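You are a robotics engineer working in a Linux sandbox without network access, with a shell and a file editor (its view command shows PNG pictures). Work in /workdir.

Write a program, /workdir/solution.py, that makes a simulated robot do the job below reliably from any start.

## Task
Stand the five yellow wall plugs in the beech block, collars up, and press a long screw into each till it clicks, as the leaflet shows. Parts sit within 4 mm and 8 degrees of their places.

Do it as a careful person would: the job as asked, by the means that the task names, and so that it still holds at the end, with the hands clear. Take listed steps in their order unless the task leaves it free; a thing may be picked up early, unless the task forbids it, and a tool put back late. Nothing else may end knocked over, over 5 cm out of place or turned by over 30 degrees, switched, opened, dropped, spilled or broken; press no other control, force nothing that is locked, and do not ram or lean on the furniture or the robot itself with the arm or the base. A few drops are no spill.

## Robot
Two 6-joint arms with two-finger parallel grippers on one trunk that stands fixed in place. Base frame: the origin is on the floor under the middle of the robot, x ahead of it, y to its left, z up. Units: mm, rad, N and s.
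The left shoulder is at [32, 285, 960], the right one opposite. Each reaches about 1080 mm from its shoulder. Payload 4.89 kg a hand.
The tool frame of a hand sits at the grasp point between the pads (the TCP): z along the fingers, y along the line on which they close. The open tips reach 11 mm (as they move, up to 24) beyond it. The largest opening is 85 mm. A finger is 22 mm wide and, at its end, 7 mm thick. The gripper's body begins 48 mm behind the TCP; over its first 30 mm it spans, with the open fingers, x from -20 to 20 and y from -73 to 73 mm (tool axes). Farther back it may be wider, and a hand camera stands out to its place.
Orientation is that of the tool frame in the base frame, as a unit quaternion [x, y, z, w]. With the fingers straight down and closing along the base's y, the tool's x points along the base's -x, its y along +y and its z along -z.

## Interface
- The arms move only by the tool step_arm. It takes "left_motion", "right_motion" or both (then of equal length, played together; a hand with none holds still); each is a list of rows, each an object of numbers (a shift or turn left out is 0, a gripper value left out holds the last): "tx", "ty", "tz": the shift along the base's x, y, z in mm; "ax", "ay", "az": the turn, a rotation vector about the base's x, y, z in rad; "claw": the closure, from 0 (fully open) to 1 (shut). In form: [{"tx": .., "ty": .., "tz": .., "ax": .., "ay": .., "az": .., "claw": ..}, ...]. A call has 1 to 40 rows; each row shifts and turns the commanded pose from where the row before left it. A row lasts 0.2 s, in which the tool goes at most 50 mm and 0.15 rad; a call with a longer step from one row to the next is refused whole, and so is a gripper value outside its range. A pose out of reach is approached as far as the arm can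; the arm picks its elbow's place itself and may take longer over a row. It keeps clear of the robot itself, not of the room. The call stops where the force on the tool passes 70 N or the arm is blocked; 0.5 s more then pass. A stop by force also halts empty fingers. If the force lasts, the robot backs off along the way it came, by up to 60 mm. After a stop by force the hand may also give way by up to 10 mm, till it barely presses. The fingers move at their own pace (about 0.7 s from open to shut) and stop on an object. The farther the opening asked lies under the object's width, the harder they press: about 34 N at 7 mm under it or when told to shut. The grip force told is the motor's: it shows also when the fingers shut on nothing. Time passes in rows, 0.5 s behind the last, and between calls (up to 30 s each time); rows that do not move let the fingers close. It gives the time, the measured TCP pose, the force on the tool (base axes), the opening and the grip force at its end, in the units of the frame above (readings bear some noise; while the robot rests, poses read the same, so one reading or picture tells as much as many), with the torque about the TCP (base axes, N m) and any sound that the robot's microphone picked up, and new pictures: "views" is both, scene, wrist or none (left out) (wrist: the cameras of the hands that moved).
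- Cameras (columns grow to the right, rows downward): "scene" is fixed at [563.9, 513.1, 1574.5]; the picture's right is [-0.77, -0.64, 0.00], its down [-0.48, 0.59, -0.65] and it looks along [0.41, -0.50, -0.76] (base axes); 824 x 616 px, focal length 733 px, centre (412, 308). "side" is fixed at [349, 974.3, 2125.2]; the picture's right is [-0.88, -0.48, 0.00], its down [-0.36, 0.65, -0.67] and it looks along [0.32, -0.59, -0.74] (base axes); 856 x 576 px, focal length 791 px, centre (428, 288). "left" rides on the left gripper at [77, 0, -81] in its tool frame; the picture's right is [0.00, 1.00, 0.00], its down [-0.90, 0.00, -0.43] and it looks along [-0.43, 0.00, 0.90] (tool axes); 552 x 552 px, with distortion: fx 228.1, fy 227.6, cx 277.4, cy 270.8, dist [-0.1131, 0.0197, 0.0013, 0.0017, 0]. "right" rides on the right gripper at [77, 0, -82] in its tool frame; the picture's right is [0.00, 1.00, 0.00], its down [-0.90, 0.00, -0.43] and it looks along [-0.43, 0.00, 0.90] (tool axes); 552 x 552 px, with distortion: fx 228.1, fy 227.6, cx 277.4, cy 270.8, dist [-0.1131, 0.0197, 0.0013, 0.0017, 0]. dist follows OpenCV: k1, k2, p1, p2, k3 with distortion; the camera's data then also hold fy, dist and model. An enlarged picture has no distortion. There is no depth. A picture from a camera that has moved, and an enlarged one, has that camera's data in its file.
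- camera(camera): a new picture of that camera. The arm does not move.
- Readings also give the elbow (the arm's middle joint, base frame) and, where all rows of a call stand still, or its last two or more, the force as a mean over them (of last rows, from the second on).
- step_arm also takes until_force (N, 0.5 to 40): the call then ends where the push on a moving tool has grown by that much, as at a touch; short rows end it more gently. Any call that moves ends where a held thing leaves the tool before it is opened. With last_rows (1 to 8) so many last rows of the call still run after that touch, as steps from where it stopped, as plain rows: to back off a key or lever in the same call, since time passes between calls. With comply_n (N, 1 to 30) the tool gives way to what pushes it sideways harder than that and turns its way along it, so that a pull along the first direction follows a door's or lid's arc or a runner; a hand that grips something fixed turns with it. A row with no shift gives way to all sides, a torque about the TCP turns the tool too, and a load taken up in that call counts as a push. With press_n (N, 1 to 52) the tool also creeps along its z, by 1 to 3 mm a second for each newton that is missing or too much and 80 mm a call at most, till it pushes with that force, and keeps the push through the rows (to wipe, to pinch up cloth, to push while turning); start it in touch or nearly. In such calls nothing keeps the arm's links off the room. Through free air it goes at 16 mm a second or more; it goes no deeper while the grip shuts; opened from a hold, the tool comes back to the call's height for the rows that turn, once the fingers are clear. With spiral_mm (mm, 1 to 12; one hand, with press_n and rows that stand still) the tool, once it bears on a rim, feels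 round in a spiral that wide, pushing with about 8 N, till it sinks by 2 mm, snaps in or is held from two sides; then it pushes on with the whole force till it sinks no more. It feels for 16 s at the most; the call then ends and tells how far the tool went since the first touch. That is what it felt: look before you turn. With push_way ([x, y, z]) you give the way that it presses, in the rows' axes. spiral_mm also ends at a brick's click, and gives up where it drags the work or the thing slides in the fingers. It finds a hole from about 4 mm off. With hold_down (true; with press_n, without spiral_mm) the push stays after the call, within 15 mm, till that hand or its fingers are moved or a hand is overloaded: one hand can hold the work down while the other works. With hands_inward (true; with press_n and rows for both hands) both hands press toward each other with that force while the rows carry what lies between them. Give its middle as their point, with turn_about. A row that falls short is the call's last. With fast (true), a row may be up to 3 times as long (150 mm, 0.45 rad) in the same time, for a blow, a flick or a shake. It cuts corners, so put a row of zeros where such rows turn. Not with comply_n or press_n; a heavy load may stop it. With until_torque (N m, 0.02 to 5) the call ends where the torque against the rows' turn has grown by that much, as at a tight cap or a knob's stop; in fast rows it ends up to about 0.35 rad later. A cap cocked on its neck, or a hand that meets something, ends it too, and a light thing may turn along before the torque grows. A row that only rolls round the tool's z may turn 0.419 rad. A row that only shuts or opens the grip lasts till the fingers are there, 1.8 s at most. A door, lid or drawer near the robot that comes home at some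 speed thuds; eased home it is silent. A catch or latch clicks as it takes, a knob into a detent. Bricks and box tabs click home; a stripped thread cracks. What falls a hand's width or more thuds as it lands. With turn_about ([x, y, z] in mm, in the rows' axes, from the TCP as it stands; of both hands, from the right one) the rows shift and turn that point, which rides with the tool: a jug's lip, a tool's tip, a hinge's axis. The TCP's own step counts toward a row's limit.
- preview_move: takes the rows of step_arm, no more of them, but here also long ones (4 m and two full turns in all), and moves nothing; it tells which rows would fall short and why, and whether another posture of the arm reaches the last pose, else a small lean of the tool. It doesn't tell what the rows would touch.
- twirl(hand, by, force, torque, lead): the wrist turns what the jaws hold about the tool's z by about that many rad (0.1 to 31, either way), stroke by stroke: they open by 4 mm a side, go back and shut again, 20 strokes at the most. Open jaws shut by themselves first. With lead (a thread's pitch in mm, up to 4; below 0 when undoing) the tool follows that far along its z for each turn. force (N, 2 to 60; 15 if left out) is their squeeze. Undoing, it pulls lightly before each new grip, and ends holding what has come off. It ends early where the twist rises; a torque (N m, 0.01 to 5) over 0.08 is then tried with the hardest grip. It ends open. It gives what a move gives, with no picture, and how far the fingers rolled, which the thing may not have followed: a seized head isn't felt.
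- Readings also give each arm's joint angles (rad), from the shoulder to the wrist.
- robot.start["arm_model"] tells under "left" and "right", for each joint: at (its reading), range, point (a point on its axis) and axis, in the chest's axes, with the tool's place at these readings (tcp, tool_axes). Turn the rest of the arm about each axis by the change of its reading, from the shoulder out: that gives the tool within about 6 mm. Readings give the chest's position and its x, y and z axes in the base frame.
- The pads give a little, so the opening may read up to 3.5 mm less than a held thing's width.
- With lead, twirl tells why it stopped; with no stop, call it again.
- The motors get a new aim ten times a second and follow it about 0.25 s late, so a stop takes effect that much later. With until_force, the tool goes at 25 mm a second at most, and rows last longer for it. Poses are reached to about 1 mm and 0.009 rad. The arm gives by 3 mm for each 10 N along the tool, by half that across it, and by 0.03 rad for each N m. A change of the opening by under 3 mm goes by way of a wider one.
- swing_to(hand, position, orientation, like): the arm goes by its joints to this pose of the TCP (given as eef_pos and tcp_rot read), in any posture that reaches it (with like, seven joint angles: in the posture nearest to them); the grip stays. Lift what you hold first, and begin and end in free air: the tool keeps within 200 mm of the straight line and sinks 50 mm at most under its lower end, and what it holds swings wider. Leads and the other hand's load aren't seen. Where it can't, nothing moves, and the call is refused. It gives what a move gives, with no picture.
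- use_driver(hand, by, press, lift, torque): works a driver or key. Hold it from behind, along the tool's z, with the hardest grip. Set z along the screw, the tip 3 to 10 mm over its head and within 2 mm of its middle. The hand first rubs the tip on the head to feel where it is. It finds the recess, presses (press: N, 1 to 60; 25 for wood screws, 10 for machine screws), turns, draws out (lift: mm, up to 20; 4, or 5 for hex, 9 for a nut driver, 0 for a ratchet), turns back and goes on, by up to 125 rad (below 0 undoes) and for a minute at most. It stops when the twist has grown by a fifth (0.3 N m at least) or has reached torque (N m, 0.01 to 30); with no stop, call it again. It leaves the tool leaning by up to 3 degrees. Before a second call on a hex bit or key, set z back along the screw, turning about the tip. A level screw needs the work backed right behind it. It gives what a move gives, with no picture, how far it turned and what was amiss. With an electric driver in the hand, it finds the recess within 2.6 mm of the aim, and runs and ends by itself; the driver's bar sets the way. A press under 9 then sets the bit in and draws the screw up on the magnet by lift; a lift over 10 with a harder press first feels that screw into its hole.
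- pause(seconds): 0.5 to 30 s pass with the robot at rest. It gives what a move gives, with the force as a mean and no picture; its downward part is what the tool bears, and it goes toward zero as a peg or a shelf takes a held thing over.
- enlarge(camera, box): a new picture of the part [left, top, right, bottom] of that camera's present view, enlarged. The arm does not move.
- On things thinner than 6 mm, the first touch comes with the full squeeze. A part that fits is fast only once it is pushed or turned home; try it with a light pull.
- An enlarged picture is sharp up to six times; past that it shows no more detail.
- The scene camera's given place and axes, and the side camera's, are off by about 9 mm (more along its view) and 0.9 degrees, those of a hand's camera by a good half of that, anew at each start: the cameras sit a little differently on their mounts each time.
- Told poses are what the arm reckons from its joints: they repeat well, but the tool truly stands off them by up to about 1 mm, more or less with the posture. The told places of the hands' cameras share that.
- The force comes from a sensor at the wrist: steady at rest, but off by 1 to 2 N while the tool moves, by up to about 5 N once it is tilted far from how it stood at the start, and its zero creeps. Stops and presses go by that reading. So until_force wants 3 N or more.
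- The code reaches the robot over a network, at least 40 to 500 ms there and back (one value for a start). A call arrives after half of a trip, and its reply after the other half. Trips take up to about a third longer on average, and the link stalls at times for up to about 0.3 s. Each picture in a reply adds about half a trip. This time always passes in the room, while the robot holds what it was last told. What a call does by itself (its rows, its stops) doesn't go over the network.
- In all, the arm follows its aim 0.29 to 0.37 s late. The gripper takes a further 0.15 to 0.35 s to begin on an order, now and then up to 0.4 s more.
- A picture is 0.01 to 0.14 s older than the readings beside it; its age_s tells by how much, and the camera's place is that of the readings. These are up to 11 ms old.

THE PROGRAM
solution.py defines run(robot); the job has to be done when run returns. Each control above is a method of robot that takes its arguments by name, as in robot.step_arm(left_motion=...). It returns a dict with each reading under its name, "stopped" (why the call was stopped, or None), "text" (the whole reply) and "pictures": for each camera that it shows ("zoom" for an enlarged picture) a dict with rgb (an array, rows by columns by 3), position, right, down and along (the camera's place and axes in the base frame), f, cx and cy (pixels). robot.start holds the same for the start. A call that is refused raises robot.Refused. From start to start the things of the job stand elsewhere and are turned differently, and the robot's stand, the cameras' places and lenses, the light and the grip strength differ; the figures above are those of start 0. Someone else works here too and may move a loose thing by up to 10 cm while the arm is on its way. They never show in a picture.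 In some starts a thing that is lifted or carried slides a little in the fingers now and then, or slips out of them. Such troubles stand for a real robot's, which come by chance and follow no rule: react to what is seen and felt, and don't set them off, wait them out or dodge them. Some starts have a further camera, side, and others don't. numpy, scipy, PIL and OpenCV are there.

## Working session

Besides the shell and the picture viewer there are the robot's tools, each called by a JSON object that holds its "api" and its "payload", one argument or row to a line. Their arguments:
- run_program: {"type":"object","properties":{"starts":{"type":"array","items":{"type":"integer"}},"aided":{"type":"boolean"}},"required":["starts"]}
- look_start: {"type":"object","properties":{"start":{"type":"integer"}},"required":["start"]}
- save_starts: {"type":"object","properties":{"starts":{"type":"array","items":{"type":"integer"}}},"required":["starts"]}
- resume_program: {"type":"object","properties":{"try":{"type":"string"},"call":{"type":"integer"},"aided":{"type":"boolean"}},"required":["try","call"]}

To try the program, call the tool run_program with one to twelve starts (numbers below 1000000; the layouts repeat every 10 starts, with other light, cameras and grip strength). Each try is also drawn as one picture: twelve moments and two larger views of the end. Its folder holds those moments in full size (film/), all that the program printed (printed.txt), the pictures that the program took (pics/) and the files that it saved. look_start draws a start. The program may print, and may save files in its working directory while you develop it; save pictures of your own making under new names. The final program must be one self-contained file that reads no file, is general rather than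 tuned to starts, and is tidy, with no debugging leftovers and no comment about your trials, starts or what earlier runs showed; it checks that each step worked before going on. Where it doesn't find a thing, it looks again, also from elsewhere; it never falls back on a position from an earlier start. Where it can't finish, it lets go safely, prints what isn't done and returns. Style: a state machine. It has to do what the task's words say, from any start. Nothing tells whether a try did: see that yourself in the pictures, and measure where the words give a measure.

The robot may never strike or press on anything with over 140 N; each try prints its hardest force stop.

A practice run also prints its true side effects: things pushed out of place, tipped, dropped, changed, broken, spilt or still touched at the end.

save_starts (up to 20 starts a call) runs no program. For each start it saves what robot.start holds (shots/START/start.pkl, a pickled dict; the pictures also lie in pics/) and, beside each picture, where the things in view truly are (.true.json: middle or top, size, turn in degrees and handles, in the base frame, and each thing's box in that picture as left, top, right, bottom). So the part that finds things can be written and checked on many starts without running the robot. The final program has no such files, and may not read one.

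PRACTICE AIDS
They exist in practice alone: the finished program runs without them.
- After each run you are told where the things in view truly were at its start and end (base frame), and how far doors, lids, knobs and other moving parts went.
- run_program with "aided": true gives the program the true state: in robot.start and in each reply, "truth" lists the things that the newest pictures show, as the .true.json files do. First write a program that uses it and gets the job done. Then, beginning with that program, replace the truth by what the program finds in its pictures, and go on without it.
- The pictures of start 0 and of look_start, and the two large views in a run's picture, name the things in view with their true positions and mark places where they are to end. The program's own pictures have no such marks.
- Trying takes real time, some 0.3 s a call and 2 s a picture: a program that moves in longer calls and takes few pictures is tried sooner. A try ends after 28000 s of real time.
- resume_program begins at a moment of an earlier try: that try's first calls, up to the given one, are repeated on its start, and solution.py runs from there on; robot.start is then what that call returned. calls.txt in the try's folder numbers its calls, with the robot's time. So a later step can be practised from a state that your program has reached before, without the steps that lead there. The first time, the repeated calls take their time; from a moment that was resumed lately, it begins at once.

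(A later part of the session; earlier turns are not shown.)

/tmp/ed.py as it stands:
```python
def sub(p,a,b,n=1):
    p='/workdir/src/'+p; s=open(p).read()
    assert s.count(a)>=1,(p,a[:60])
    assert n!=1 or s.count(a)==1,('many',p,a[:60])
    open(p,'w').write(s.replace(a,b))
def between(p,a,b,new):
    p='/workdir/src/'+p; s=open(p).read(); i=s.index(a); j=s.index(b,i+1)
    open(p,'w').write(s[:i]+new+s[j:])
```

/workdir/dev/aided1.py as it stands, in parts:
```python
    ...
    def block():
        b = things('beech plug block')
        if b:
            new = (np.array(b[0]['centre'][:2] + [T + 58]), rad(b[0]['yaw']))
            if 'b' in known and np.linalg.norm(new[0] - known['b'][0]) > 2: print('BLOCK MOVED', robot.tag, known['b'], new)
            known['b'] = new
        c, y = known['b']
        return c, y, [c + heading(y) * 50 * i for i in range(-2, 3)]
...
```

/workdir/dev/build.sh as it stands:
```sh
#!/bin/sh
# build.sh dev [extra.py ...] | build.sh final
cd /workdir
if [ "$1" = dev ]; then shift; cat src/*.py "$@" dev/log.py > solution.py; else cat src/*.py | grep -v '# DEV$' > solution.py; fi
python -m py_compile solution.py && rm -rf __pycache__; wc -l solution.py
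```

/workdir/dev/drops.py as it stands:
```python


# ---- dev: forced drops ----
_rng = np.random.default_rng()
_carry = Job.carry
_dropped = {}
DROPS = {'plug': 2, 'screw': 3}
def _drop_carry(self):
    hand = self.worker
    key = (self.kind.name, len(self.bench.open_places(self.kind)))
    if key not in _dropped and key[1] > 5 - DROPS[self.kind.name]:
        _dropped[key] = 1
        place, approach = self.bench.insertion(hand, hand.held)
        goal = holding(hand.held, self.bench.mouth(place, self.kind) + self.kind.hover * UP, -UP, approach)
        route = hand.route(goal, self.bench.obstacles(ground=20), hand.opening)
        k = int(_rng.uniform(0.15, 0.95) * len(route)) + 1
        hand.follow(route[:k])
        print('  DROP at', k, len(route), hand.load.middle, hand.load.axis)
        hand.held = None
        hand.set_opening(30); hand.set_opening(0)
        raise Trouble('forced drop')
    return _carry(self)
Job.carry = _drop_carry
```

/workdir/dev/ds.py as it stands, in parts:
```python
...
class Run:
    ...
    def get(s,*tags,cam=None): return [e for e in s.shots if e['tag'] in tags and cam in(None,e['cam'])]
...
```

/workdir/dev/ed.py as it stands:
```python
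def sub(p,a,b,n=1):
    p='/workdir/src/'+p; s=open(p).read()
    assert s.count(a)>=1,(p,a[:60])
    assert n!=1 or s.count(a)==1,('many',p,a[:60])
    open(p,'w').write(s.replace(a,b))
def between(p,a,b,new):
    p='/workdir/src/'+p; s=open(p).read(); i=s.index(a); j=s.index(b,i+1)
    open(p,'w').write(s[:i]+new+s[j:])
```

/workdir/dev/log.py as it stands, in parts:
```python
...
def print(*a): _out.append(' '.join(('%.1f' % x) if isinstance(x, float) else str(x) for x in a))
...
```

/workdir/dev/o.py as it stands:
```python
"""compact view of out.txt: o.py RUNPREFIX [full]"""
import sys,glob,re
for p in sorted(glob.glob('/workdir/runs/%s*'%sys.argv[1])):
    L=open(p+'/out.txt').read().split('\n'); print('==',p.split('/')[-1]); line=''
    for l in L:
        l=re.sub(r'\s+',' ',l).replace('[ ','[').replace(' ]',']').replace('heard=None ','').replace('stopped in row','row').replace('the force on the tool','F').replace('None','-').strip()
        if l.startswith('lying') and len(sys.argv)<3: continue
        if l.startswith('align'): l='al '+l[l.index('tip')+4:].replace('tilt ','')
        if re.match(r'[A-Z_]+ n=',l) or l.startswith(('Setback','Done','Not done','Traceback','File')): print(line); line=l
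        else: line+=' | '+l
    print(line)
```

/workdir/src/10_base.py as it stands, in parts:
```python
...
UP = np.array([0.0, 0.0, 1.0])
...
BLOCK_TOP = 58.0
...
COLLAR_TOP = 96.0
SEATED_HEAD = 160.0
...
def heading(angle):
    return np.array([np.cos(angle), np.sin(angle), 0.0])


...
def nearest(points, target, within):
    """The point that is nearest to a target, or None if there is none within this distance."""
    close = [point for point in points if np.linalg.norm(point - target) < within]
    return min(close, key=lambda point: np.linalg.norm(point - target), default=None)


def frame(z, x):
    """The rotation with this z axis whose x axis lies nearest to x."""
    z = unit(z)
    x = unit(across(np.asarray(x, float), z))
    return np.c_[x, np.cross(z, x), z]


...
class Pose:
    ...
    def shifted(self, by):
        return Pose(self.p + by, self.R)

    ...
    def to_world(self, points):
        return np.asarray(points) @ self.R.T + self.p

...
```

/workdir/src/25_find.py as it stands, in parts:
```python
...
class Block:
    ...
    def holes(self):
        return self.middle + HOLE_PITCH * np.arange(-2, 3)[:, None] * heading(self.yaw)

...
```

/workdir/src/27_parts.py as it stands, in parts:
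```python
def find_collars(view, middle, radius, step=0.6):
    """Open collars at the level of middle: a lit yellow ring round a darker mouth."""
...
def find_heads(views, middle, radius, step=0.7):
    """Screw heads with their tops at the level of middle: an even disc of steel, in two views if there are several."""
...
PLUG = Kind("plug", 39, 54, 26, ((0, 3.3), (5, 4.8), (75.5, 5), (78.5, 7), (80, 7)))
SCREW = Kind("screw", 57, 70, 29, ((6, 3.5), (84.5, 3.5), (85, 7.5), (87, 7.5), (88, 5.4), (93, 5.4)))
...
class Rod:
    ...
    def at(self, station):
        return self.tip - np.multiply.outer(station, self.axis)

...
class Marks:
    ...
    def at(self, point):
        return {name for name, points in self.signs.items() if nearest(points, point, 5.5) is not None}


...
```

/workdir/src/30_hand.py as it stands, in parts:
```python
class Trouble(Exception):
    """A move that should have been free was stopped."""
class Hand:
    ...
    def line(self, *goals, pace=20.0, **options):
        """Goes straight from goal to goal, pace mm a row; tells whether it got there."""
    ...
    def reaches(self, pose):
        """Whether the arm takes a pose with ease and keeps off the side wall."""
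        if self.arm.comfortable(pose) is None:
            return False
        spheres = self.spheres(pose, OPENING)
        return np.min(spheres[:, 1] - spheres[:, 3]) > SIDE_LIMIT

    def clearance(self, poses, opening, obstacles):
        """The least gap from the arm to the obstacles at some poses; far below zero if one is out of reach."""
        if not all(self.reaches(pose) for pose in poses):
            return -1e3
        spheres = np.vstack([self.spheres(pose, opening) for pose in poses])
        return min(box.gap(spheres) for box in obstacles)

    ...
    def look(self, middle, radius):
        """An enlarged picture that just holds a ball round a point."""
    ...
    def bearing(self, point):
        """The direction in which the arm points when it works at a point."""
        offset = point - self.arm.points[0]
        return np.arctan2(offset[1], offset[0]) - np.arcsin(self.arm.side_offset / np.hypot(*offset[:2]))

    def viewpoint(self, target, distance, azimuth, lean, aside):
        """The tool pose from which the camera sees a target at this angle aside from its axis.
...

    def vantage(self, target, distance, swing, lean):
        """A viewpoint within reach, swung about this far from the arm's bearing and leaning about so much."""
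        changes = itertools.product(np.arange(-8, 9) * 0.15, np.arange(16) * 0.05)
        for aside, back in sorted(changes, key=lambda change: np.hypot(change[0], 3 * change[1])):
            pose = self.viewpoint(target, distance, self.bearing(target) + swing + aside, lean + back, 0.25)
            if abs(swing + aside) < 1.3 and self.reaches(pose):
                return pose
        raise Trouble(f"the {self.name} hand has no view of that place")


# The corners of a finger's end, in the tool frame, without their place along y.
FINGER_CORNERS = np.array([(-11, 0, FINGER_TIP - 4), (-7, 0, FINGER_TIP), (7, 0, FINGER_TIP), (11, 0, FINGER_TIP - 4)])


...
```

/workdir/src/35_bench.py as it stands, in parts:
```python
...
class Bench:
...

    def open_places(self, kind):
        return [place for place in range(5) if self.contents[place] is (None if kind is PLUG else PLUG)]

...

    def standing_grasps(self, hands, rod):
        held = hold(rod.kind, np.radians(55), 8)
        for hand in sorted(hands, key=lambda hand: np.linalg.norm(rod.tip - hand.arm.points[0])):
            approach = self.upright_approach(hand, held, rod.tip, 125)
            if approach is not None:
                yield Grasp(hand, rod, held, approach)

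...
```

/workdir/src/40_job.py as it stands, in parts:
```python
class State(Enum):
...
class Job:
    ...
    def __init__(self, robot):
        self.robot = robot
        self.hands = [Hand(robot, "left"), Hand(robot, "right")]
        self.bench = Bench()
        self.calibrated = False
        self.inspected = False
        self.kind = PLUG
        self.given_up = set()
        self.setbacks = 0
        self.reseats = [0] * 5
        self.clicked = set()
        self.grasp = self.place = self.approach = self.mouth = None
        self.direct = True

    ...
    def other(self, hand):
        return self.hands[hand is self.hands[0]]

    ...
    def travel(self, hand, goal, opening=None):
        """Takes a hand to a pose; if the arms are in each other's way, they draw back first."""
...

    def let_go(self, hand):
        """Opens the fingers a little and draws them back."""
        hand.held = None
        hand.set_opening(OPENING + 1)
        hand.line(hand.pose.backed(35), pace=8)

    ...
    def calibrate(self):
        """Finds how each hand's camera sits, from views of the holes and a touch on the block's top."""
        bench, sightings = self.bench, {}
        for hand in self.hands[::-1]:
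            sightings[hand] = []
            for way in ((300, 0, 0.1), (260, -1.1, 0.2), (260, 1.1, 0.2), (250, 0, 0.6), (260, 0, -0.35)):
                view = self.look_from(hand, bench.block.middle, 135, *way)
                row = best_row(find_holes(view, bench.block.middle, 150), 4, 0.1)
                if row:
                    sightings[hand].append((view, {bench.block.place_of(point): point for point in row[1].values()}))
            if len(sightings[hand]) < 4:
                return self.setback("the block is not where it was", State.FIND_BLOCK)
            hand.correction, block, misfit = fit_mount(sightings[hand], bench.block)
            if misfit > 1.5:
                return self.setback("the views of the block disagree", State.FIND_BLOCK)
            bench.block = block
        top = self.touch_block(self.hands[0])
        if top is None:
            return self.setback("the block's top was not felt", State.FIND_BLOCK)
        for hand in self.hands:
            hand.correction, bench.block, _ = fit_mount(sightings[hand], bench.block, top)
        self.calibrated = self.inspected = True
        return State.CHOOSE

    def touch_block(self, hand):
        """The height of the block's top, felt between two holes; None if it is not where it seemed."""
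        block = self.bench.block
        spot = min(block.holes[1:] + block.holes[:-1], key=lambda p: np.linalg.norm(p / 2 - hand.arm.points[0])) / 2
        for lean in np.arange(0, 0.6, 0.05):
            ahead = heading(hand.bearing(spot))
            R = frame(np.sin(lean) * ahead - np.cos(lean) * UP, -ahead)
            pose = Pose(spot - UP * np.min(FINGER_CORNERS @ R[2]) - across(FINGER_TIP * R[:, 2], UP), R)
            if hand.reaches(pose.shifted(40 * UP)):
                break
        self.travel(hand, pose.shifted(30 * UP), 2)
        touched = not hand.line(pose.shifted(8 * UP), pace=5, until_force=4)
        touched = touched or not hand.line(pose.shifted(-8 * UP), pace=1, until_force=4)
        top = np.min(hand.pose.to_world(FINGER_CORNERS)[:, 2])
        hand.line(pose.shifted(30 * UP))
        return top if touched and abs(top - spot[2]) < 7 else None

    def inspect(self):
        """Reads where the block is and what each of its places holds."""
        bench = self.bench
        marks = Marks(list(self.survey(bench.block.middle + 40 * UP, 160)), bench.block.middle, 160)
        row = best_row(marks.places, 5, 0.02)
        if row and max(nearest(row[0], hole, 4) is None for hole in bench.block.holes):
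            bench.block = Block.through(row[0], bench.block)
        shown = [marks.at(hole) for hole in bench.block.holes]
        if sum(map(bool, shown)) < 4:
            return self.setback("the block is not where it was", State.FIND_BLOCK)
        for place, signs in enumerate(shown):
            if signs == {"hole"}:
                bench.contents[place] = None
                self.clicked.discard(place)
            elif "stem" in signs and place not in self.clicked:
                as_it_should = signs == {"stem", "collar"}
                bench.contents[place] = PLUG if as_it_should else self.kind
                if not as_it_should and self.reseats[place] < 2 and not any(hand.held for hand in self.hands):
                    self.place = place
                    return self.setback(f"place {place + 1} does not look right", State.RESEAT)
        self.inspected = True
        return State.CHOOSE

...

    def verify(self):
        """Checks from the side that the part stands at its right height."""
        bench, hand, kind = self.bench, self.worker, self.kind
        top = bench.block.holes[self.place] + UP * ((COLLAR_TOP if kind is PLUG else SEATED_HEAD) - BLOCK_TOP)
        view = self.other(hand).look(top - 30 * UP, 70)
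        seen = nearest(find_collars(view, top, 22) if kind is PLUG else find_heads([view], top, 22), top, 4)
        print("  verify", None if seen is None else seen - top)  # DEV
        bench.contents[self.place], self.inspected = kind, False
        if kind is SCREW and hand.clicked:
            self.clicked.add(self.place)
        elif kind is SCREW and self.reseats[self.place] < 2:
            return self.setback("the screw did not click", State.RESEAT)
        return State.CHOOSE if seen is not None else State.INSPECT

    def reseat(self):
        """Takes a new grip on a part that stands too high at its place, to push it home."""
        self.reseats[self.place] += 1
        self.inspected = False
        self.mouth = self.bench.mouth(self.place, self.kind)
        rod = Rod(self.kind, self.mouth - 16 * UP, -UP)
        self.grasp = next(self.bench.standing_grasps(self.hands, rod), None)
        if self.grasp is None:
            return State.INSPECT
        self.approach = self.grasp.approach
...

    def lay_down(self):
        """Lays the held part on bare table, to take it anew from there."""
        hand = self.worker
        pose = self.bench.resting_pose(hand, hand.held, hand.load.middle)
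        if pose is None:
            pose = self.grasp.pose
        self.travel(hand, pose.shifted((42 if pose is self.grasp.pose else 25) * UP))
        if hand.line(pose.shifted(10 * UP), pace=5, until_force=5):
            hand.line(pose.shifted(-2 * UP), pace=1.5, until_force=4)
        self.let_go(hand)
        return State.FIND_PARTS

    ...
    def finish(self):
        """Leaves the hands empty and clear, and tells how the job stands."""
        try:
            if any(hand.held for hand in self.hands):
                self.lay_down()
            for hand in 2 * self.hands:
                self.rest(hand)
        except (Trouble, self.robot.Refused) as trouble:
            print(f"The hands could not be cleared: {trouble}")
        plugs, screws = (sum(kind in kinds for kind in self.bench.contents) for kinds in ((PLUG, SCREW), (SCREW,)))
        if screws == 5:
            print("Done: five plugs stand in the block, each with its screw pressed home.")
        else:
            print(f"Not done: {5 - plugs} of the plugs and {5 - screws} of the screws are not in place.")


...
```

```bash
cd /workdir && python dev/o.py 011 | cut -c1-330 | grep -v '^RECOVER' | head -130
```

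```text
== 011_start4

FIND_BLOCK n=0 t=0.0 | block [883.1 72.8 808.] 151.8 [-, -, -, -, -]
CALIBRATE n=3 t=8.3
Setback: the right hand has no view of that place
FIND_BLOCK n=12 t=32.8 | block [882.7 72.3 807.8] 151.8 [-, -, -, -, -]
CALIBRATE n=15 t=46.2
Setback: the right hand has no view of that place
FIND_BLOCK n=24 t=70.2 | block [882.5 72.5 807.5] 151.8 [-, -, -, -, -]
CALIBRATE n=27 t=83.5
Setback: the right hand has no view of that place
FIND_BLOCK n=36 t=107.8 | block [882.8 72.7 807.9] 151.8 [-, -, -, -, -]
CALIBRATE n=39 t=121.1
Setback: the right hand has no view of that place
FIND_BLOCK n=48 t=145.1 | block [882.8 72.3 807.6] 151.8 [-, -, -, -, -]
CALIBRATE n=51 t=158.4
Setback: the right hand has no view of that place
FIND_BLOCK n=60 t=182.6 | block [882.7 72.6 807.8] 151.8 [-, -, -, -, -]
CALIBRATE n=63 t=195.9
Setback: the right hand has no view of that place
FIND_BLOCK n=72 t=220.2 | block [883. 72.5 807.7] 151.8 [-, -, -, -, -]
CALIBRATE n=75 t=233.6
Setback: the right hand has no view of that place
FIND_BLOCK n=84 t=257.7 | block [882.7 72.4 807.8] 151.8 [-, -, -, -, -]
CALIBRATE n=87 t=271.1
Setback: the right hand has no view of that place
FIND_BLOCK n=96 t=295.4 | block [882.7 72.8 807.7] 151.8 [-, -, -, -, -]
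CALIBRATE n=99 t=308.8
Setback: the right hand has no view of that place
FIND_BLOCK n=108 t=333.0 | block [882.7 72.6 807.9] 151.8 [-, -, -, -, -]
CALIBRATE n=111 t=346.4
Setback: the right hand has no view of that place
FIND_BLOCK n=120 t=370.7 | block [883.1 72.3 807.5] 151.8 [-, -, -, -, -]
CALIBRATE n=123 t=384.1
Setback: the right hand has no view of that place
FIND_BLOCK n=132 t=408.0 | block [883. 72.3 808.] 151.8 [-, -, -, -, -]
CALIBRATE n=135 t=421.4
Setback: the right hand has no view of that place
FIND_BLOCK n=144 t=445.4 | block [882.8 72.5 807.8] 151.8 [-, -, -, -, -]
CALIBRATE n=147 t=458.8
Setback: the right hand has no view of that place
FIND_BLOCK n=156 t=482.8 | block [882.5 72.2 807.7] 151.8 [-, -, -, -, -]
CALIBRATE n=159 t=496.2
Setback: the right hand has no view of that place
FIND_BLOCK n=168 t=520.4 | block [882.7 72.7 807.7] 151.8 [-, -, -, -, -]
CALIBRATE n=171 t=533.7
Setback: the right hand has no view of that place
FINISH n=180 t=557.9
Not done: 5 of the plugs and 5 of the screws are not in place. | 
== 011_start5

FIND_BLOCK n=0 t=0.0 | block [865.4 65.1 785.7] -17.1 [-, -, -, -, -]
CALIBRATE n=3 t=7.6 | [28] stop=row 10 (left hand): F changed | block [857. 62.1 799.2] -17.5 [-, -, -, -, -]
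FIND_PARTS n=29 t=84.8 | parts [879.4 293.1 760.2][0 10 0] [917.6 292.3 760.2][0 10 0] [955.4 292. 760.2][0 10 0] [993.7 291.3 760.2][0 10 0] [1031.8 291. 760.2][0 10 0]
PICK n=35 t=100.9 | al [0. -0. -0.4] -0.1 c 0.77 | al [-0.1 0.1 0.4] 0.0 c 0.63 | sunk 26.4 [0.2 -0.5 -0.2] False | verify [0.2 -0.5 0.]
PICK n=53 t=152.8 | al [-0.2 -0. -0.9] 0.0 c 0.75 | al [-0.1 -0. 0.3] -0.1 c 0.63 | sunk 25.0 [0. -0.3 -0.8] False | verify [0.3 -1. 0.]
PICK n=71 t=196.9 | al [-0.4 -0.1 0.6] 0.0 c 0.74 | al [-0.3 -0. -1.] 0.4 c 0.64 | sunk 26.4 [-0.2 0.1 -0.8] False | verify [0.8 -0.7 0.]
PICK n=88 t=238.7 | al [-1.1 0.3 0.] 0.0 c 0.76 | al [-0. 0. 0.4] 0.2 c 0.63 | sunk 27.4 [0.5 -2.2 0.8] False | verify [0.4 -0.6 0.]
PICK n=106 t=282.8 | al [-1.5 0.4 -0.1] 0.1 c 0.72 | al [-0.2 0.1 -0.2] 0.6 c 0.62 | sunk 26.0 [-0.3 -0.3 -0.2] False | verify [1. -0.5 0.]
INSPECT n=123 t=323.4 | block [857. 62.1 799.2] -17.5 ['p', 'p', 'p', 'p', 'p']
FIND_PARTS n=130 t=345.0 | parts [925.6 -336.6 793.7][0 0 -10] [926.1 -294.5 793.7][0 0 -10] [924.3 -255.7 793.7][0 0 -10] [917.6 -218.2 793.7][0 0 -10] [916.6 -180.3 793.7][0 0 -10]
PICK n=137 t=371.1 | al [3.3 1.2 -0.1] -1.7 c 0.74 | al [0.2 0.1 0.8] -0.2 c 0.69 | [153] heard=snap stop=row 17 (right hand): F change | sunk 28.2 [0.2 -0.8 2.9] True | verify [2.8 1.1 0.]
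PICK n=156 t=422.8 | al [0.4 0.1 -1.5] 0.2 c 0.72 | al [-0.1 -0. -2.4] 0.0 c 0.73 | [172] heard=snap stop= | sunk 31.7 [-1.5 -0.6 19.5] True | verify [0.1 -0.2 0.]
PICK n=175 t=469.3 | al [-1.6 -0.7 -0.1] 1.6 c 0.72 | al [-0.1 -0. 0.] 0.2 c 0.71 | [191] heard=snap stop=row 16 (right hand): F change | sunk 28.9 [0.1 -1. 2.7] True | verify [2.1 -1.2 0.]
PICK n=194 t=514.5 | al [0.9 0.4 0.] 0.0 c 0.73 | al [0.1 0.1 -0.2] 0.0 c 0.71 | [210] heard=snap stop=row 16 (right hand): F change | sunk 29.2 [-0.1 0. 4.2] True | verify [0.9 -0. 0.]
PICK n=213 t=559.0 | al [0.6 0.3 0.1] 0.0 c 0.72 | al [-0. -0. 0.] -0.2 c 0.72 | [229] heard=snap stop=row 17 (right hand): F change | sunk 28.7 [-0.2 -0.6 3.6] True | verify [1.3 -0.8 0.]
INSPECT n=232 t=604.1 | block [857. 62.1 799.2] -17.5 ['s', 's', 's', 's', 's']
FINISH n=239 t=626.3
Done: five plugs stand in the block, each with its screw pressed home. | 
== 011_start6

FIND_BLOCK n=0 t=0.0 | block [838.6 97.6 794.1] 133.0 [-, -, -, -, -]
CALIBRATE n=3 t=8.0 | [28] stop=row 10 (left hand): F changed | block [838.6 93.3 798.4] 132.7 [-, -, -, -, -]
FIND_PARTS n=29 t=82.1 | parts [867.3 363. 759.4][1 10 0] [905.7 360.3 759.4][1 10 0] [944.1 357.5 759.4][1 10 0] [982.1 354.6 759.4][1 10 0] [1020.4 352.1 759.4][1 10 0]
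PICK n=35 t=97.0 | al [-1.2 0.4 0.4] -0.4 c 0.73 | al [0.1 -0. 0.] 0.0 c 0.57 | sunk 25.0 [-2.5 -0.5 1.2] False | verify [0.6 -0.8 0.]
PICK n=53 t=149.1 | al [-1.2 0.3 0.4] -0.4 c 0.70 | al [-0.1 0. -0.1] 0.1 c 0.60 | sunk 25.9 [0. -0.5 -0.4] False | verify [0.3 -1.4 0.]
PICK n=70 t=188.4 | al [-1.5 0.4 0.5] -0.5 c 0.72 | al [-0.2 0. -0.3] -0.1 c 0.59 | sunk 26.9 [0. 0.6 0.2] False | verify [0.7 -0.7 0.]
PICK n=88 t=229.7 | al [-1.4 0.3 0.4] -0.8 c 0.70 | al [-0.1 0. -0.4] 0.2 c 0.63 | sunk 25.9 [0.6 0.1 -0.1] False | verify [0.3 -0.8 0.]
PICK n=105 t=268.4 | al [-3. 0.5 0.1] 0.5 c 0.71 | al [-0.1 0. -0.2] 0.1 c 0.61 | sunk 25.2 [0.8 -3.1 -0.7] False | verify [0.1 -1. 0.]
INSPECT n=123 t=309.0 | block [838.6 93.3 798.4] 132.7 ['p', 'p', 'p', 'p', 'p']
FIND_PARTS n=130 t=330.7 | parts [878.5 -234.2 792.9][0 0 -10] [889.5 -194.9 792.9][0 0 -10] [895.8 -155.6 792.9][0 0 -10] [898.1 -117. 792.9][0 0 -10] [905.8 -80.3 792.9][0 0 -10]
PICK n=137 t=354.6 | al [3.1 1.1 -2.7] -1.7 c 0.66 | al [0.1 0. 0.] -0.2 c 0.66 | [153] heard=snap stop= | sunk 35.4 [0.7 0.1 11.8] True | verify [-1. -1.2 0.]
PICK n=156 t=403.6 | al [-2.3 0.3 -1.] 1.2 c 0.59 | al [0.1 -0. -0.6] -0.2 c 0.60 | [171] heard=snap stop= | sunk 32.7 [0.2 -0.7 18.3] True | verify [0.9 0.6 0.]
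PICK n=174 t=443.1 | al [-1.5 0.1 -0.5] 1.0 c 0.67 | al [0.4 -0. -2.1] -0.5 c 0.67 | [190] heard=snap stop= | sunk 32.5 [0.1 -0.1 18.1] True | verify [0.1 -0.8 0.]
PICK n=193 t=487.6 | al [-0.2 0. 0.3] -0.2 c 0.71 | al [0. 0. 0.4] 0.0 c 0.69 | [209] heard=snap stop= | sunk 34.7 [-0.8 -1.9 17.8] True | verify [-0.6 -0.3 0.]
PICK n=212 t=532.0 | al [0.5 0.4 0.5] 0.0 c 0.69 | al [0.2 0.1 -0.2] -0.3 c 0.67 | [228] heard=snap stop= | sunk 32.7 [0. -0.3 18.4] True | verify [-0.3 -1.1 0.]
INSPECT n=231 t=576.9 | block [838.6 93.3 798.4] 132.7 ['s', 's', 's', 's', 's']
FINISH n=238 t=599.0
Done: five plugs stand in the block, each with its screw pressed home. | 
== 011_start8

FIND_BLOCK n=0 t=0.0 | block [871.8 58.5 789.5] 176.2 [-, -, -, -, -]
CALIBRATE n=4 t=13.6 | [29] stop=row 9 (left hand): F changed | block [862.4 61.1 798.] 176.4 [-, -, -, -, -]
FIND_PARTS n=30 t=84.6 | parts [866.2 284.8 759.][-1 10 0] [904.5 286.7 759.][-1 10 0] [942.4 288.9 759.][-1 10 0] [980.5 290.9 759.][-1 10 0] [1018.7 292.7 759.][-1 10 0]
PICK n=36 t=99.8 | al [-0.8 0.4 0.5] 0.4 c 0.80 | al [-0. 0. -0.4] 0.2 c 0.65 | sunk 25.9 [-2.4 -3.3 0.5] False | verify [-0.6 -0.4 0.]
PICK n=54 t=151.7 | al [-0.6 0.3 0.] -0.2 c 0.81 | al [-0.1 0. 0.3] 0.3 c 0.63 | sunk 26.4 [-0.9 0.4 1.4] False | verify [-0.5 -0.6 0.]
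PICK n=72 t=191.5 | al [-0.4 0.2 -0.1] -0.1 c 0.76 | al [0.1 -0. 0.1] 0.3 c 0.64 | sunk 24.9 [-1.1 -4.1 1.2] False | verify [-0.7 -1.3 0.]
PICK n=90 t=230.5 | al [-0.5 0.1 0.8] 0.0 c 0.82 | al [0. 0. -0.4] 0.0 c 0.67 | sunk 25.7 [-1.2 -0.8 -0.5] False | verify [-0.3 -0.5 0.]
PICK n=107 t=268.6 | al [-0.2 0.1 0.6] -0.6 c 0.79 | al [-0.2 0.1 -0.] 0.2 c 0.60 | sunk 24.5 [-2.2 -1.6 0.9] False | verify [-1. -1. 0.]
INSPECT n=125 t=308.2 | block [862.4 61.1 798.] 176.4 ['p', 'p', 'p', 'p', 'p']
FIND_PARTS n=132 t=328.0 | parts [922.4 -334. 792.5][0 0 -10] [921.4 -292.5 792.5][0 0 -10] [917.5 -253.8 792.5][0 0 -10] [908.2 -216.2 792.5][0 0 -10] [906.2 -178.7 792.5][0 0 -10]
PICK n=139 t=352.6 | al [2.7 1. 1.] -1.2 c 0.76 | al [0.3 0.1 0.6] -0.2 c 0.72 | [155] heard=snap stop=row 16 (right hand): F change | sunk 27.7 [-0.1 -0.3 2.4] True | verify -
INSPECT n=158 t=402.0 | block [862.4 61.1 798.] 176.4 ['s', 'p', 'p', 'p', 'p']
PICK n=165 t=423.2 | al [-1.4 -0.5 0.4] 1.2 c 0.75 | al [-0. -0. 0.3] -0.2 c 0.72 | [181] heard=snap stop=row 17 (right hand): F change | sunk 28.2 [0.4 0.4 2.9] True | verify [0. -0.7 0.]
PICK n=184 t=473.0 | al [-2.3 -0.9 0.6] 2.2 c 0.77 | al [0.3 0.1 0.2] -0.5 c 0.73 | [200] heard=snap stop=row 16 (right hand): F change | sunk 28.0 [-0.4 -1.1 1.6] True | verify [1. 0.7 0.]
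PICK n=203 t=515.0 | al [1.1 0.5 0.8] -1.3 c 0.75 | al [0.2 0.1 0.5] -0.2 c 0.72 | [219] heard=snap stop=row 17 (right hand): F change | sunk 27.6 [-0.3 0.4 1.9] True | verify [2. 0.2 0.]
PICK n=222 t=556.2 | al [-0.4 -0.2 0.6] 0.2 c 0.74 | al [0.1 0. -2.5] -0.2 c 0.71 | [238] heard=snap stop= | sunk 31.3 [-1.2 -0.3 23.2] True | verify [0.3 -0.3 0.]
INSPECT n=241 t=597.0 | block [862.4 61.1 798.] 176.4 ['s', 's', 's', 's', 's']
FINISH n=248 t=617.1
Done: five plugs stand in the block, each with its screw pressed home. | 
```

```bash
cd /workdir && cat > /tmp/a.py <<'E'
exec(open('dev/ds.py').read())
for p in sorted(glob.glob('runs/0[01][0-9]_*/log.pkl')):
    try: r=Run(os.path.dirname(p))
    except Exception as x: continue
    g=[max(e['read'].get('left_grasp_force',0),e['read'].get('right_grasp_force',0)) for e in r.log]
    cl=[(round(e['read']['right_wrist_force'][2],1)) for e in r.log if e.get('heard')=='snap']
    print(p,round(np.percentile(g,95),1),cl)
r=Run('runs/011_start6')
for e in r.log[149:156]: print(e['n'],e['tag'],e['name'],len(e['kw'].get('right_motion',[])),e['read']['right_eef_pos'],e['read']['right_wrist_force'],e['read']['right_grip_width'],e['read']['right_grasp_force'],e['heard'])
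print(r.log[152]['text'])
E
python /tmp/a.py
```

```text
runs/006_start4/log.pkl 44.0 [16.4, 20.5, 15.0, 18.4, 16.4]
runs/007_start1/log.pkl 27.0 [14.5, 14.6, 15.0, 16.0, 18.0]
runs/007_start10/log.pkl 21.9 [17.6, 16.5, 19.2, 17.2, 18.2]
runs/007_start13/log.pkl 26.0 [16.4, 14.2, 18.3, 17.1, 16.6]
runs/007_start2/log.pkl 41.1 [11.7, 12.1, 14.3, 13.7]
runs/007_start3/log.pkl 34.9 [16.0, 15.0, 18.5, 15.8, 16.6]
runs/007_start5/log.pkl 32.1 [15.9, 16.3, 18.4, 17.9]
runs/007_start6/log.pkl 23.0 [17.7, 16.8, 18.8, 18.0, 17.0]
runs/007_start7/log.pkl 35.0 [13.3, 15.2, 17.0, 18.7, 17.1]
runs/007_start8/log.pkl 41.9 [12.1, 7.8, 10.4, 19.7, 14.8]
runs/007_start9/log.pkl 43.0 [16.7, 16.8, 17.8, 18.8, 15.6]
runs/008_start1/log.pkl 27.1 []
runs/009_start1/log.pkl 26.9 [11.8]
runs/010_start1/log.pkl 26.8 [15.2, 16.2, 14.9, 17.3, -0.6]
runs/010_start2/log.pkl 41.0 [11.0, 11.5, 14.5, 21.8, 20.3]
runs/011_start4/log.pkl 0.2 []
runs/011_start5/log.pkl 32.0 [4.8, 21.1, 4.1, 5.5, 4.7]
runs/011_start6/log.pkl 22.9 [12.0, 20.2, 20.0, 20.0, 17.5]
runs/011_start8/log.pkl 42.0 [-0.3, -0.6, -1.8, -1.3, 19.3]
150 align step_arm 2 [893.2, 15.6, 916.1] [3.0, 2.0, 0.2] 6.7 22.2 None
151 align enlarge 0 [893.2, 15.6, 916.1] [3.0, 2.0, 0.2] 6.7 22.2 None
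152 insert step_arm 10 [893.3, 15.8, 898.2] [2.8, 2.2, 1.1] 6.7 22.0 None
153 insert step_arm 16 [892.6, 15.7, 875.4] [3.7, 2.1, 12.0] 6.7 22.3 snap
154 insert step_arm 1 [892.7, 15.4, 874.9] [2.7, 1.9, 0.4] 20.0 0.1 None
155 insert step_arm 5 [866.5, 6.4, 888.2] [3.2, 1.7, 0.2] 20.0 0.2 None
156 verify enlarge 0 [866.5, 6.4, 888.2] [3.2, 1.7, 0.2] 20.0 0.2 None
time_s: 399.3
left_eef_pos: [861.2, 194.3, 1053.2]
left_tcp_rot: [0.591, 0.792, -0.093, 0.12]
left_wrist_force: [0.8, -0.8, 0.1]
left_torque: [0.14, 0.12, 0.0]
left_grip_width: 85.1
left_grasp_force: 0.2
left_joint angles: [0.028, 0.764, 0.0, 0.784, 1.642, 1.281, -1.241]
left_elbow: [354.0, 405.0, 1267.1]
right_eef_pos: [892.6, 15.7, 875.4]
right_tcp_rot: [-0.151, 0.879, 0.075, 0.445]
right_wrist_force: [3.7, 2.1, 12.0]
right_torque: [-0.31, 0.13, 0.01]
right_grip_width: 6.7
right_grasp_force: 22.3
right_joint angles: [0.339, 1.035, 0.0, 1.19, 3.164, 1.573, -0.002]
right_elbow: [401.9, -291.9, 1176.9]
right joints allow a turn about the tool's z of: [2.967, -2.967]
chest position: [-0.5, -0.1, 960.0]
chest axes: [[1.0, 0.0, 0.0003], [0.0, 1.0, 0.0], [-0.0003, 0.0, 1.0]]
heard: snap
```

```bash
cd /workdir && python - <<'E'
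exec(open('/workdir/dev/ed.py').read())
between('30_hand.py','    def vantage(','\n\n# The corners','''    def vantage(self, target, distance, swing, lean):
        """A viewpoint within reach, swung about this far from the arm's bearing and leaning about so much."""
        ways = itertools.product(np.arange(-1.3, 1.31, 0.1), np.arange(-0.4, 1.01, 0.05))
        for way in sorted(ways, key=lambda way: np.hypot(way[0] - swing, 3 * (way[1] - lean))):
            pose = self.viewpoint(target, distance, self.bearing(target) + way[0], way[1], 0.25)
            if self.reaches(pose):
                return pose
        raise Trouble(f"the {self.name} hand has no view of that place")
''')
sub('35_bench.py','''    def open_places(''','''    def top(self, place, kind):
        """Where the top of this kind of part is when it is home at a place."""
        return self.block.holes[place] + UP * ((COLLAR_TOP if kind is PLUG else SEATED_HEAD) - BLOCK_TOP)

    def open_places(''')
sub('35_bench.py','''    def standing_grasps(''','''    def pressing(self, hands, spot):
        """A hand and the most upright pose in which its shut fingertips touch a spot from above."""
        obstacles = self.obstacles(but=spot)
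        for lean, hand, swing in itertools.product(np.arange(0.05, 0.9, 0.05), hands, (0, 0.5, -0.5, 1, -1)):
            ahead = heading(hand.bearing(spot) + swing)
            R = frame(np.sin(lean) * ahead - np.cos(lean) * UP, -ahead)
            pose = Pose(spot - R @ min(FINGER_CORNERS, key=lambda corner: corner @ R[2]), R)
            if hand.clearance([pose, pose.shifted(50 * UP)], 0, obstacles) > -3:
                return hand, pose
        raise Trouble("no hand can press there")

    def standing_grasps(''')
between('40_job.py','    def touch_block(','    def inspect(','')
sub('40_job.py','''        top = self.touch_block(self.hands[0])
        if top is None:
''','''        between_holes = bench.block.middle - np.sign(np.cos(bench.block.yaw)) * 75 * heading(bench.block.yaw)
        top = self.press(between_holes, 4)
        if abs(top - between_holes[2]) > 7:
''')
sub('40_job.py','''    def let_go(''','''    def press(self, spot, force):
        """Presses shut fingertips down on something at about this spot; gives the height that they end at."""
        hand, pose = self.bench.pressing(self.hands, spot)
        self.travel(hand, pose.shifted(45 * UP), 2)
        hand.line(pose.shifted(10 * UP), pace=5, until_force=4)
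        hand.line(pose.shifted(-(10 + 0.3 * force) * UP), pace=1 + force / 20, until_force=force)
        height = np.min(hand.pose.to_world(FINGER_CORNERS)[:, 2])
        hand.line(pose.shifted(45 * UP))
        return height

    def let_go(''')
between('40_job.py','    def verify(','    def lay_down(','''    def verify(self):
        """Checks that a screw has clicked and, from the side, that the part stands at its right height."""
        bench, hand, kind = self.bench, self.worker, self.kind
        top = bench.top(self.place, kind)
        view = self.other(hand).look(top - 30 * UP, 70)
        seen = nearest(find_collars(view, top, 22) if kind is PLUG else find_heads([view], top, 22), top, 5)
        print("  verify", None if seen is None else seen - top)  # DEV
        bench.contents[self.place], self.inspected = kind, False
        if kind is SCREW and hand.clicked:
            self.home.add(self.place)
        return State.CHOOSE if seen is not None and (kind is PLUG or hand.clicked) else State.INSPECT

    def reseat(self):
        """Presses from above on a part that is not yet home."""
        top = self.bench.top(self.place, self.kind)
        self.reseats[self.place] += 1
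        height = self.press(top, 8 if self.kind is PLUG else 25)
        print("  reseat", height - top[2])  # DEV
        if self.kind is SCREW and abs(height - top[2]) < 2.5:
            self.home.add(self.place)
        return State.INSPECT

''')
sub('40_job.py',"self.clicked = set()","self.home = set()")
sub('40_job.py',"self.clicked.discard(place)","self.home.discard(place)")
sub('40_job.py',"place not in self.clicked:","place not in self.home:")
sub('40_job.py','''        plugs, screws = (sum(kind in kinds for kind in self.bench.contents) for kinds in ((PLUG, SCREW), (SCREW,)))
''','''        plugs, screws = 5 - self.bench.contents.count(None), len(self.home)
''')
E
dev/build.sh dev dev/drops.py
```

```text
1527 solution.py
```

{"api": "run_program", "payload": {
  "starts": [4,3,7,9],
  "aided": true
}}

```text
start 4: the program did not end by itself; ended at 25349 s after 9538 calls; force stops 0; side effects: none; picture: runs/012_start4/film.png
truly, at the start (base frame, mm): beech plug block middle [890.0, 67.0, 769.0], turned 151.0 degrees; yellow wall plug middle [869.0, 310.0, 759.0], turned -1.0 degrees; yellow wall plug middle [907.0, 310.0, 759.0], turned -1.0 degrees; yellow wall plug middle [945.0, 310.0, 759.0], turned -1.0 degrees; yellow wall plug middle [983.0, 310.0, 759.0], turned -1.0 degrees; yellow wall plug middle [1021.0, 310.0, 759.0], turned -1.0 degrees; long frame screw middle [849.0, -137.0, 793.0], turned -75.0 degrees; long frame screw middle [858.0, -175.0, 793.0], turned -52.0 degrees; long frame screw middle [870.0, -212.0, 793.0], turned -29.0 degrees; long frame screw middle [881.0, -251.0, 793.0], turned -6.0 degrees; long frame screw middle [889.0, -290.0, 793.0], turned 17.0 degrees; brown screw stand middle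 [870.0, -213.0, 758.0], turned -75.0 degrees; blue shorts middle [982.0, -459.0, 772.0], its own corners (two of the hem, then the upper outer ends) [[946.0, -498.0, 741.0], [1062.0, -472.0, 741.0], [1016.0, -424.0, 744.0], [984.0, -401.0, 741.0]], the middle of its top edge [1011.0, -355.0, 760.0], 23% lying open
truly, at the end (base frame, mm): beech plug block middle [890.0, 67.0, 769.0], turned 151.0 degrees; yellow wall plug middle [846.0, 91.0, 796.0], turned -105.0 degrees; yellow wall plug middle [978.0, 19.0, 796.0], turned -31.0 degrees; yellow wall plug middle [759.0, 450.0, 746.0], turned -27.0 degrees; yellow wall plug middle [934.0, 44.0, 796.0], turned -2.0 degrees; yellow wall plug middle [890.0, 68.0, 796.0], turned -18.0 degrees; long frame screw middle [849.0, -137.0, 793.0], turned -75.0 degrees; long frame screw middle [858.0, -175.0, 793.0], turned -52.0 degrees; long frame screw middle [870.0, -212.0, 793.0], turned -29.0 degrees; long frame screw middle [881.0, -251.0, 793.0], turned -6.0 degrees; long frame screw middle [889.0, -290.0, 793.0], turned 17.0 degrees; grey plug tray middle [950.0, 313.0, 749.0], turned -89.0 degrees; teal t-shirt middle [977.0, 569.0, 777.0], its own corners (two of the hem, then the upper outer ends) [[977.0, 489.0, 742.0], [966.0, 563.0, 741.0], [1071.0, 618.0, 741.0], [894.0, 515.0, 741.0]], the middle of its top edge [991.0, 653.0, 745.0], 19% lying open

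start 3: the program ran to its end; ended at 1289 s after 446 calls; force stops 0; side effects: none; picture: runs/012_start3/film.png
truly, at the start (base frame, mm): beech plug block middle [770.0, -3.0, 769.0], turned 92.0 degrees; yellow wall plug middle [868.0, 314.0, 759.0], turned 0.0 degrees; yellow wall plug middle [906.0, 314.0, 759.0], turned 0.0 degrees; yellow wall plug middle [944.0, 315.0, 759.0], turned 0.0 degrees; yellow wall plug middle [982.0, 316.0, 759.0], turned 0.0 degrees; yellow wall plug middle [1020.0, 316.0, 759.0], turned 0.0 degrees; long frame screw middle [924.0, -132.0, 793.0], turned -96.0 degrees; long frame screw middle [920.0, -170.0, 793.0], turned -73.0 degrees; long frame screw middle [918.0, -209.0, 793.0], turned -50.0 degrees; long frame screw middle [914.0, -249.0, 793.0], turned -27.0 degrees; long frame screw middle [908.0, -289.0, 793.0], turned -4.0 degrees; grey plug tray middle [944.0, 315.0, 749.0], turned -89.0 degrees
truly, at the end (base frame, mm): beech plug block middle [770.0, -3.0, 769.0], turned 92.0 degrees; yellow wall plug middle [769.0, 47.0, 796.0], turned 178.0 degrees; yellow wall plug middle [774.0, -103.0, 796.0], turned -19.0 degrees; yellow wall plug middle [988.0, 218.0, 755.0], turned -147.0 degrees; yellow wall plug middle [772.0, -53.0, 796.0], turned -32.0 degrees; yellow wall plug middle [770.0, -2.0, 796.0], turned -30.0 degrees; long frame screw middle [772.0, -53.0, 854.0], turned -106.0 degrees; long frame screw middle [770.0, -3.0, 854.0], turned -40.0 degrees; long frame screw middle [774.0, -103.0, 854.0], turned 135.0 degrees; long frame screw middle [769.0, 47.0, 854.0], turned 4.0 degrees; long frame screw middle [1076.0, 28.0, 746.0], turned -26.0 degrees
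Setback: no plug is within reach | Setback: forced drop | Setback: forced drop | Setback: the screw is not where it was | Setback: the screw is not where it was | Not done: 1 of the plugs and 1 of the screws are not in place.

start 7: the program ran to its end; ended at 1404 s after 427 calls; force stops 0; side effects: none; picture: runs/012_start7/film.png
truly, at the start (base frame, mm): beech plug block middle [807.0, -38.0, 769.0], turned 168.0 degrees; yellow wall plug middle [877.0, 272.0, 759.0], turned -1.0 degrees; yellow wall plug middle [915.0, 272.0, 759.0], turned -1.0 degrees; yellow wall plug middle [953.0, 272.0, 759.0], turned -1.0 degrees; yellow wall plug middle [991.0, 272.0, 759.0], turned -1.0 degrees; yellow wall plug middle [1029.0, 271.0, 759.0], turned -1.0 degrees; long frame screw middle [906.0, -189.0, 793.0], turned -96.0 degrees; long frame screw middle [902.0, -227.0, 793.0], turned -73.0 degrees; long frame screw middle [900.0, -266.0, 793.0], turned -50.0 degrees; long frame screw middle [896.0, -306.0, 793.0], turned -27.0 degrees; long frame screw middle [890.0, -346.0, 793.0], turned -4.0 degrees; brown screw stand middle [899.0, -267.0, 758.0], turned -96.0 degrees; blue shorts middle [982.0, -509.0, 772.0], its own corners (two of the hem, then the upper outer ends) [[946.0, -548.0, 741.0], [1062.0, -522.0, 741.0], [1016.0, -474.0, 744.0], [984.0, -451.0, 741.0]], the middle of its top edge [1011.0, -405.0, 760.0], 23% lying open
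truly, at the end (base frame, mm): beech plug block middle [807.0, -38.0, 769.0], turned 168.0 degrees; yellow wall plug middle [758.0, -28.0, 796.0], turned -11.0 degrees; yellow wall plug middle [808.0, -38.0, 796.0], turned -16.0 degrees; yellow wall plug middle [905.0, -58.0, 796.0], turned -48.0 degrees; yellow wall plug middle [1025.0, 102.0, 746.0], turned -147.0 degrees; yellow wall plug middle [856.0, -48.0, 796.0], turned -45.0 degrees; long frame screw middle [808.0, -38.0, 854.0], turned -84.0 degrees; long frame screw middle [856.0, -48.0, 854.0], turned -55.0 degrees; long frame screw middle [758.0, -28.0, 854.0], turned 9.0 degrees; long frame screw middle [905.0, -58.0, 854.0], turned -10.0 degrees; long frame screw middle [951.0, -123.0, 745.0], turned 72.0 degrees
Setback: forced drop | Setback: forced drop | Setback: no plug is within reach | Setback: forced drop | Setback: forced drop | Not done: 1 of the plugs and 1 of the screws are not in place.

start 9: the program ran to its end; ended at 852 s after 315 calls; force stops 0; side effects: none; picture: runs/012_start9/film.png
truly, at the start (base frame, mm): beech plug block middle [890.0, 81.0, 769.0], turned -6.0 degrees; yellow wall plug middle [869.0, 310.0, 759.0], turned -1.0 degrees; yellow wall plug middle [907.0, 310.0, 759.0], turned -1.0 degrees; yellow wall plug middle [945.0, 310.0, 759.0], turned -1.0 degrees; yellow wall plug middle [983.0, 310.0, 759.0], turned -1.0 degrees; yellow wall plug middle [1021.0, 310.0, 759.0], turned -1.0 degrees; long frame screw middle [846.0, -135.0, 793.0], turned -91.0 degrees; long frame screw middle [844.0, -174.0, 793.0], turned -68.0 degrees; long frame screw middle [846.0, -213.0, 793.0], turned -45.0 degrees; long frame screw middle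 [845.0, -253.0, 793.0], turned -22.0 degrees; long frame screw middle [843.0, -293.0, 793.0], turned 1.0 degrees; brown screw stand middle [845.0, -214.0, 758.0], turned -91.0 degrees
truly, at the end (base frame, mm): beech plug block middle [890.0, 81.0, 769.0], turned -6.0 degrees; yellow wall plug middle [965.0, 240.0, 755.0], turned 29.0 degrees; yellow wall plug middle [990.0, 70.0, 796.0], turned -8.0 degrees; yellow wall plug middle [974.0, 276.0, 750.0], turned -161.0 degrees; yellow wall plug middle [891.0, 81.0, 796.0], turned -38.0 degrees; yellow wall plug middle [940.0, 76.0, 796.0], turned -67.0 degrees; long frame screw middle [846.0, -129.0, 793.0], turned -91.0 degrees; long frame screw middle [891.0, 81.0, 854.0], turned -48.0 degrees; long frame screw middle [940.0, 76.0, 854.0], turned -24.0 degrees; long frame screw middle [990.0, 70.0, 854.0], turned -1.0 degrees; long frame screw middle [1028.0, -36.0, 746.0], turned -77.0 degrees
Setback: the fingers did not get the plug | Setback: the fingers did not get the plug | Setback: the fingers did not get the plug | Setback: no plug is within reach | Setback: forced drop | Not done: 2 of the plugs and 2 of the screws are not in place.
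```

```bash
cd /workdir; ls runs/012_start4 | head; ls runs/012_start4/pics | wc -l; du -sh runs; df -h . | tail -1; sed -n '1,3p;230,262p' runs/012_start4/calls.txt | cut -c1-170
```

```text
calls.txt
film
film.png
pics
printed.txt
solution.py
4524
1.8G	runs
/dev/vda        252G  3.3G   78G   5% /
1 3.6 s step_arm
2 8.3 s step_arm
3 8.3 s enlarge
230 613.7 s step_arm
231 615.0 s step_arm
232 616.5 s step_arm
233 618.3 s step_arm
234 620.0 s step_arm
235 624.4 s step_arm
236 624.5 s enlarge
237 628.0 s step_arm
238 628.1 s enlarge
239 633.7 s step_arm
240 633.7 s enlarge
241 644.8 s step_arm
242 644.9 s enlarge
243 650.0 s step_arm
244 652.1 s step_arm
245 653.6 s step_arm
246 655.5 s step_arm
247 657.9 s step_arm
248 659.2 s step_arm
249 661.5 s step_arm
250 663.0 s step_arm
251 664.7 s step_arm
252 671.4 s step_arm
253 671.5 s enlarge
254 675.0 s step_arm
255 675.1 s enlarge
256 680.7 s step_arm
257 680.7 s enlarge
258 690.9 s step_arm
259 690.9 s enlarge
260 696.1 s step_arm
261 698.2 s step_arm
262 699.5 s step_arm
```

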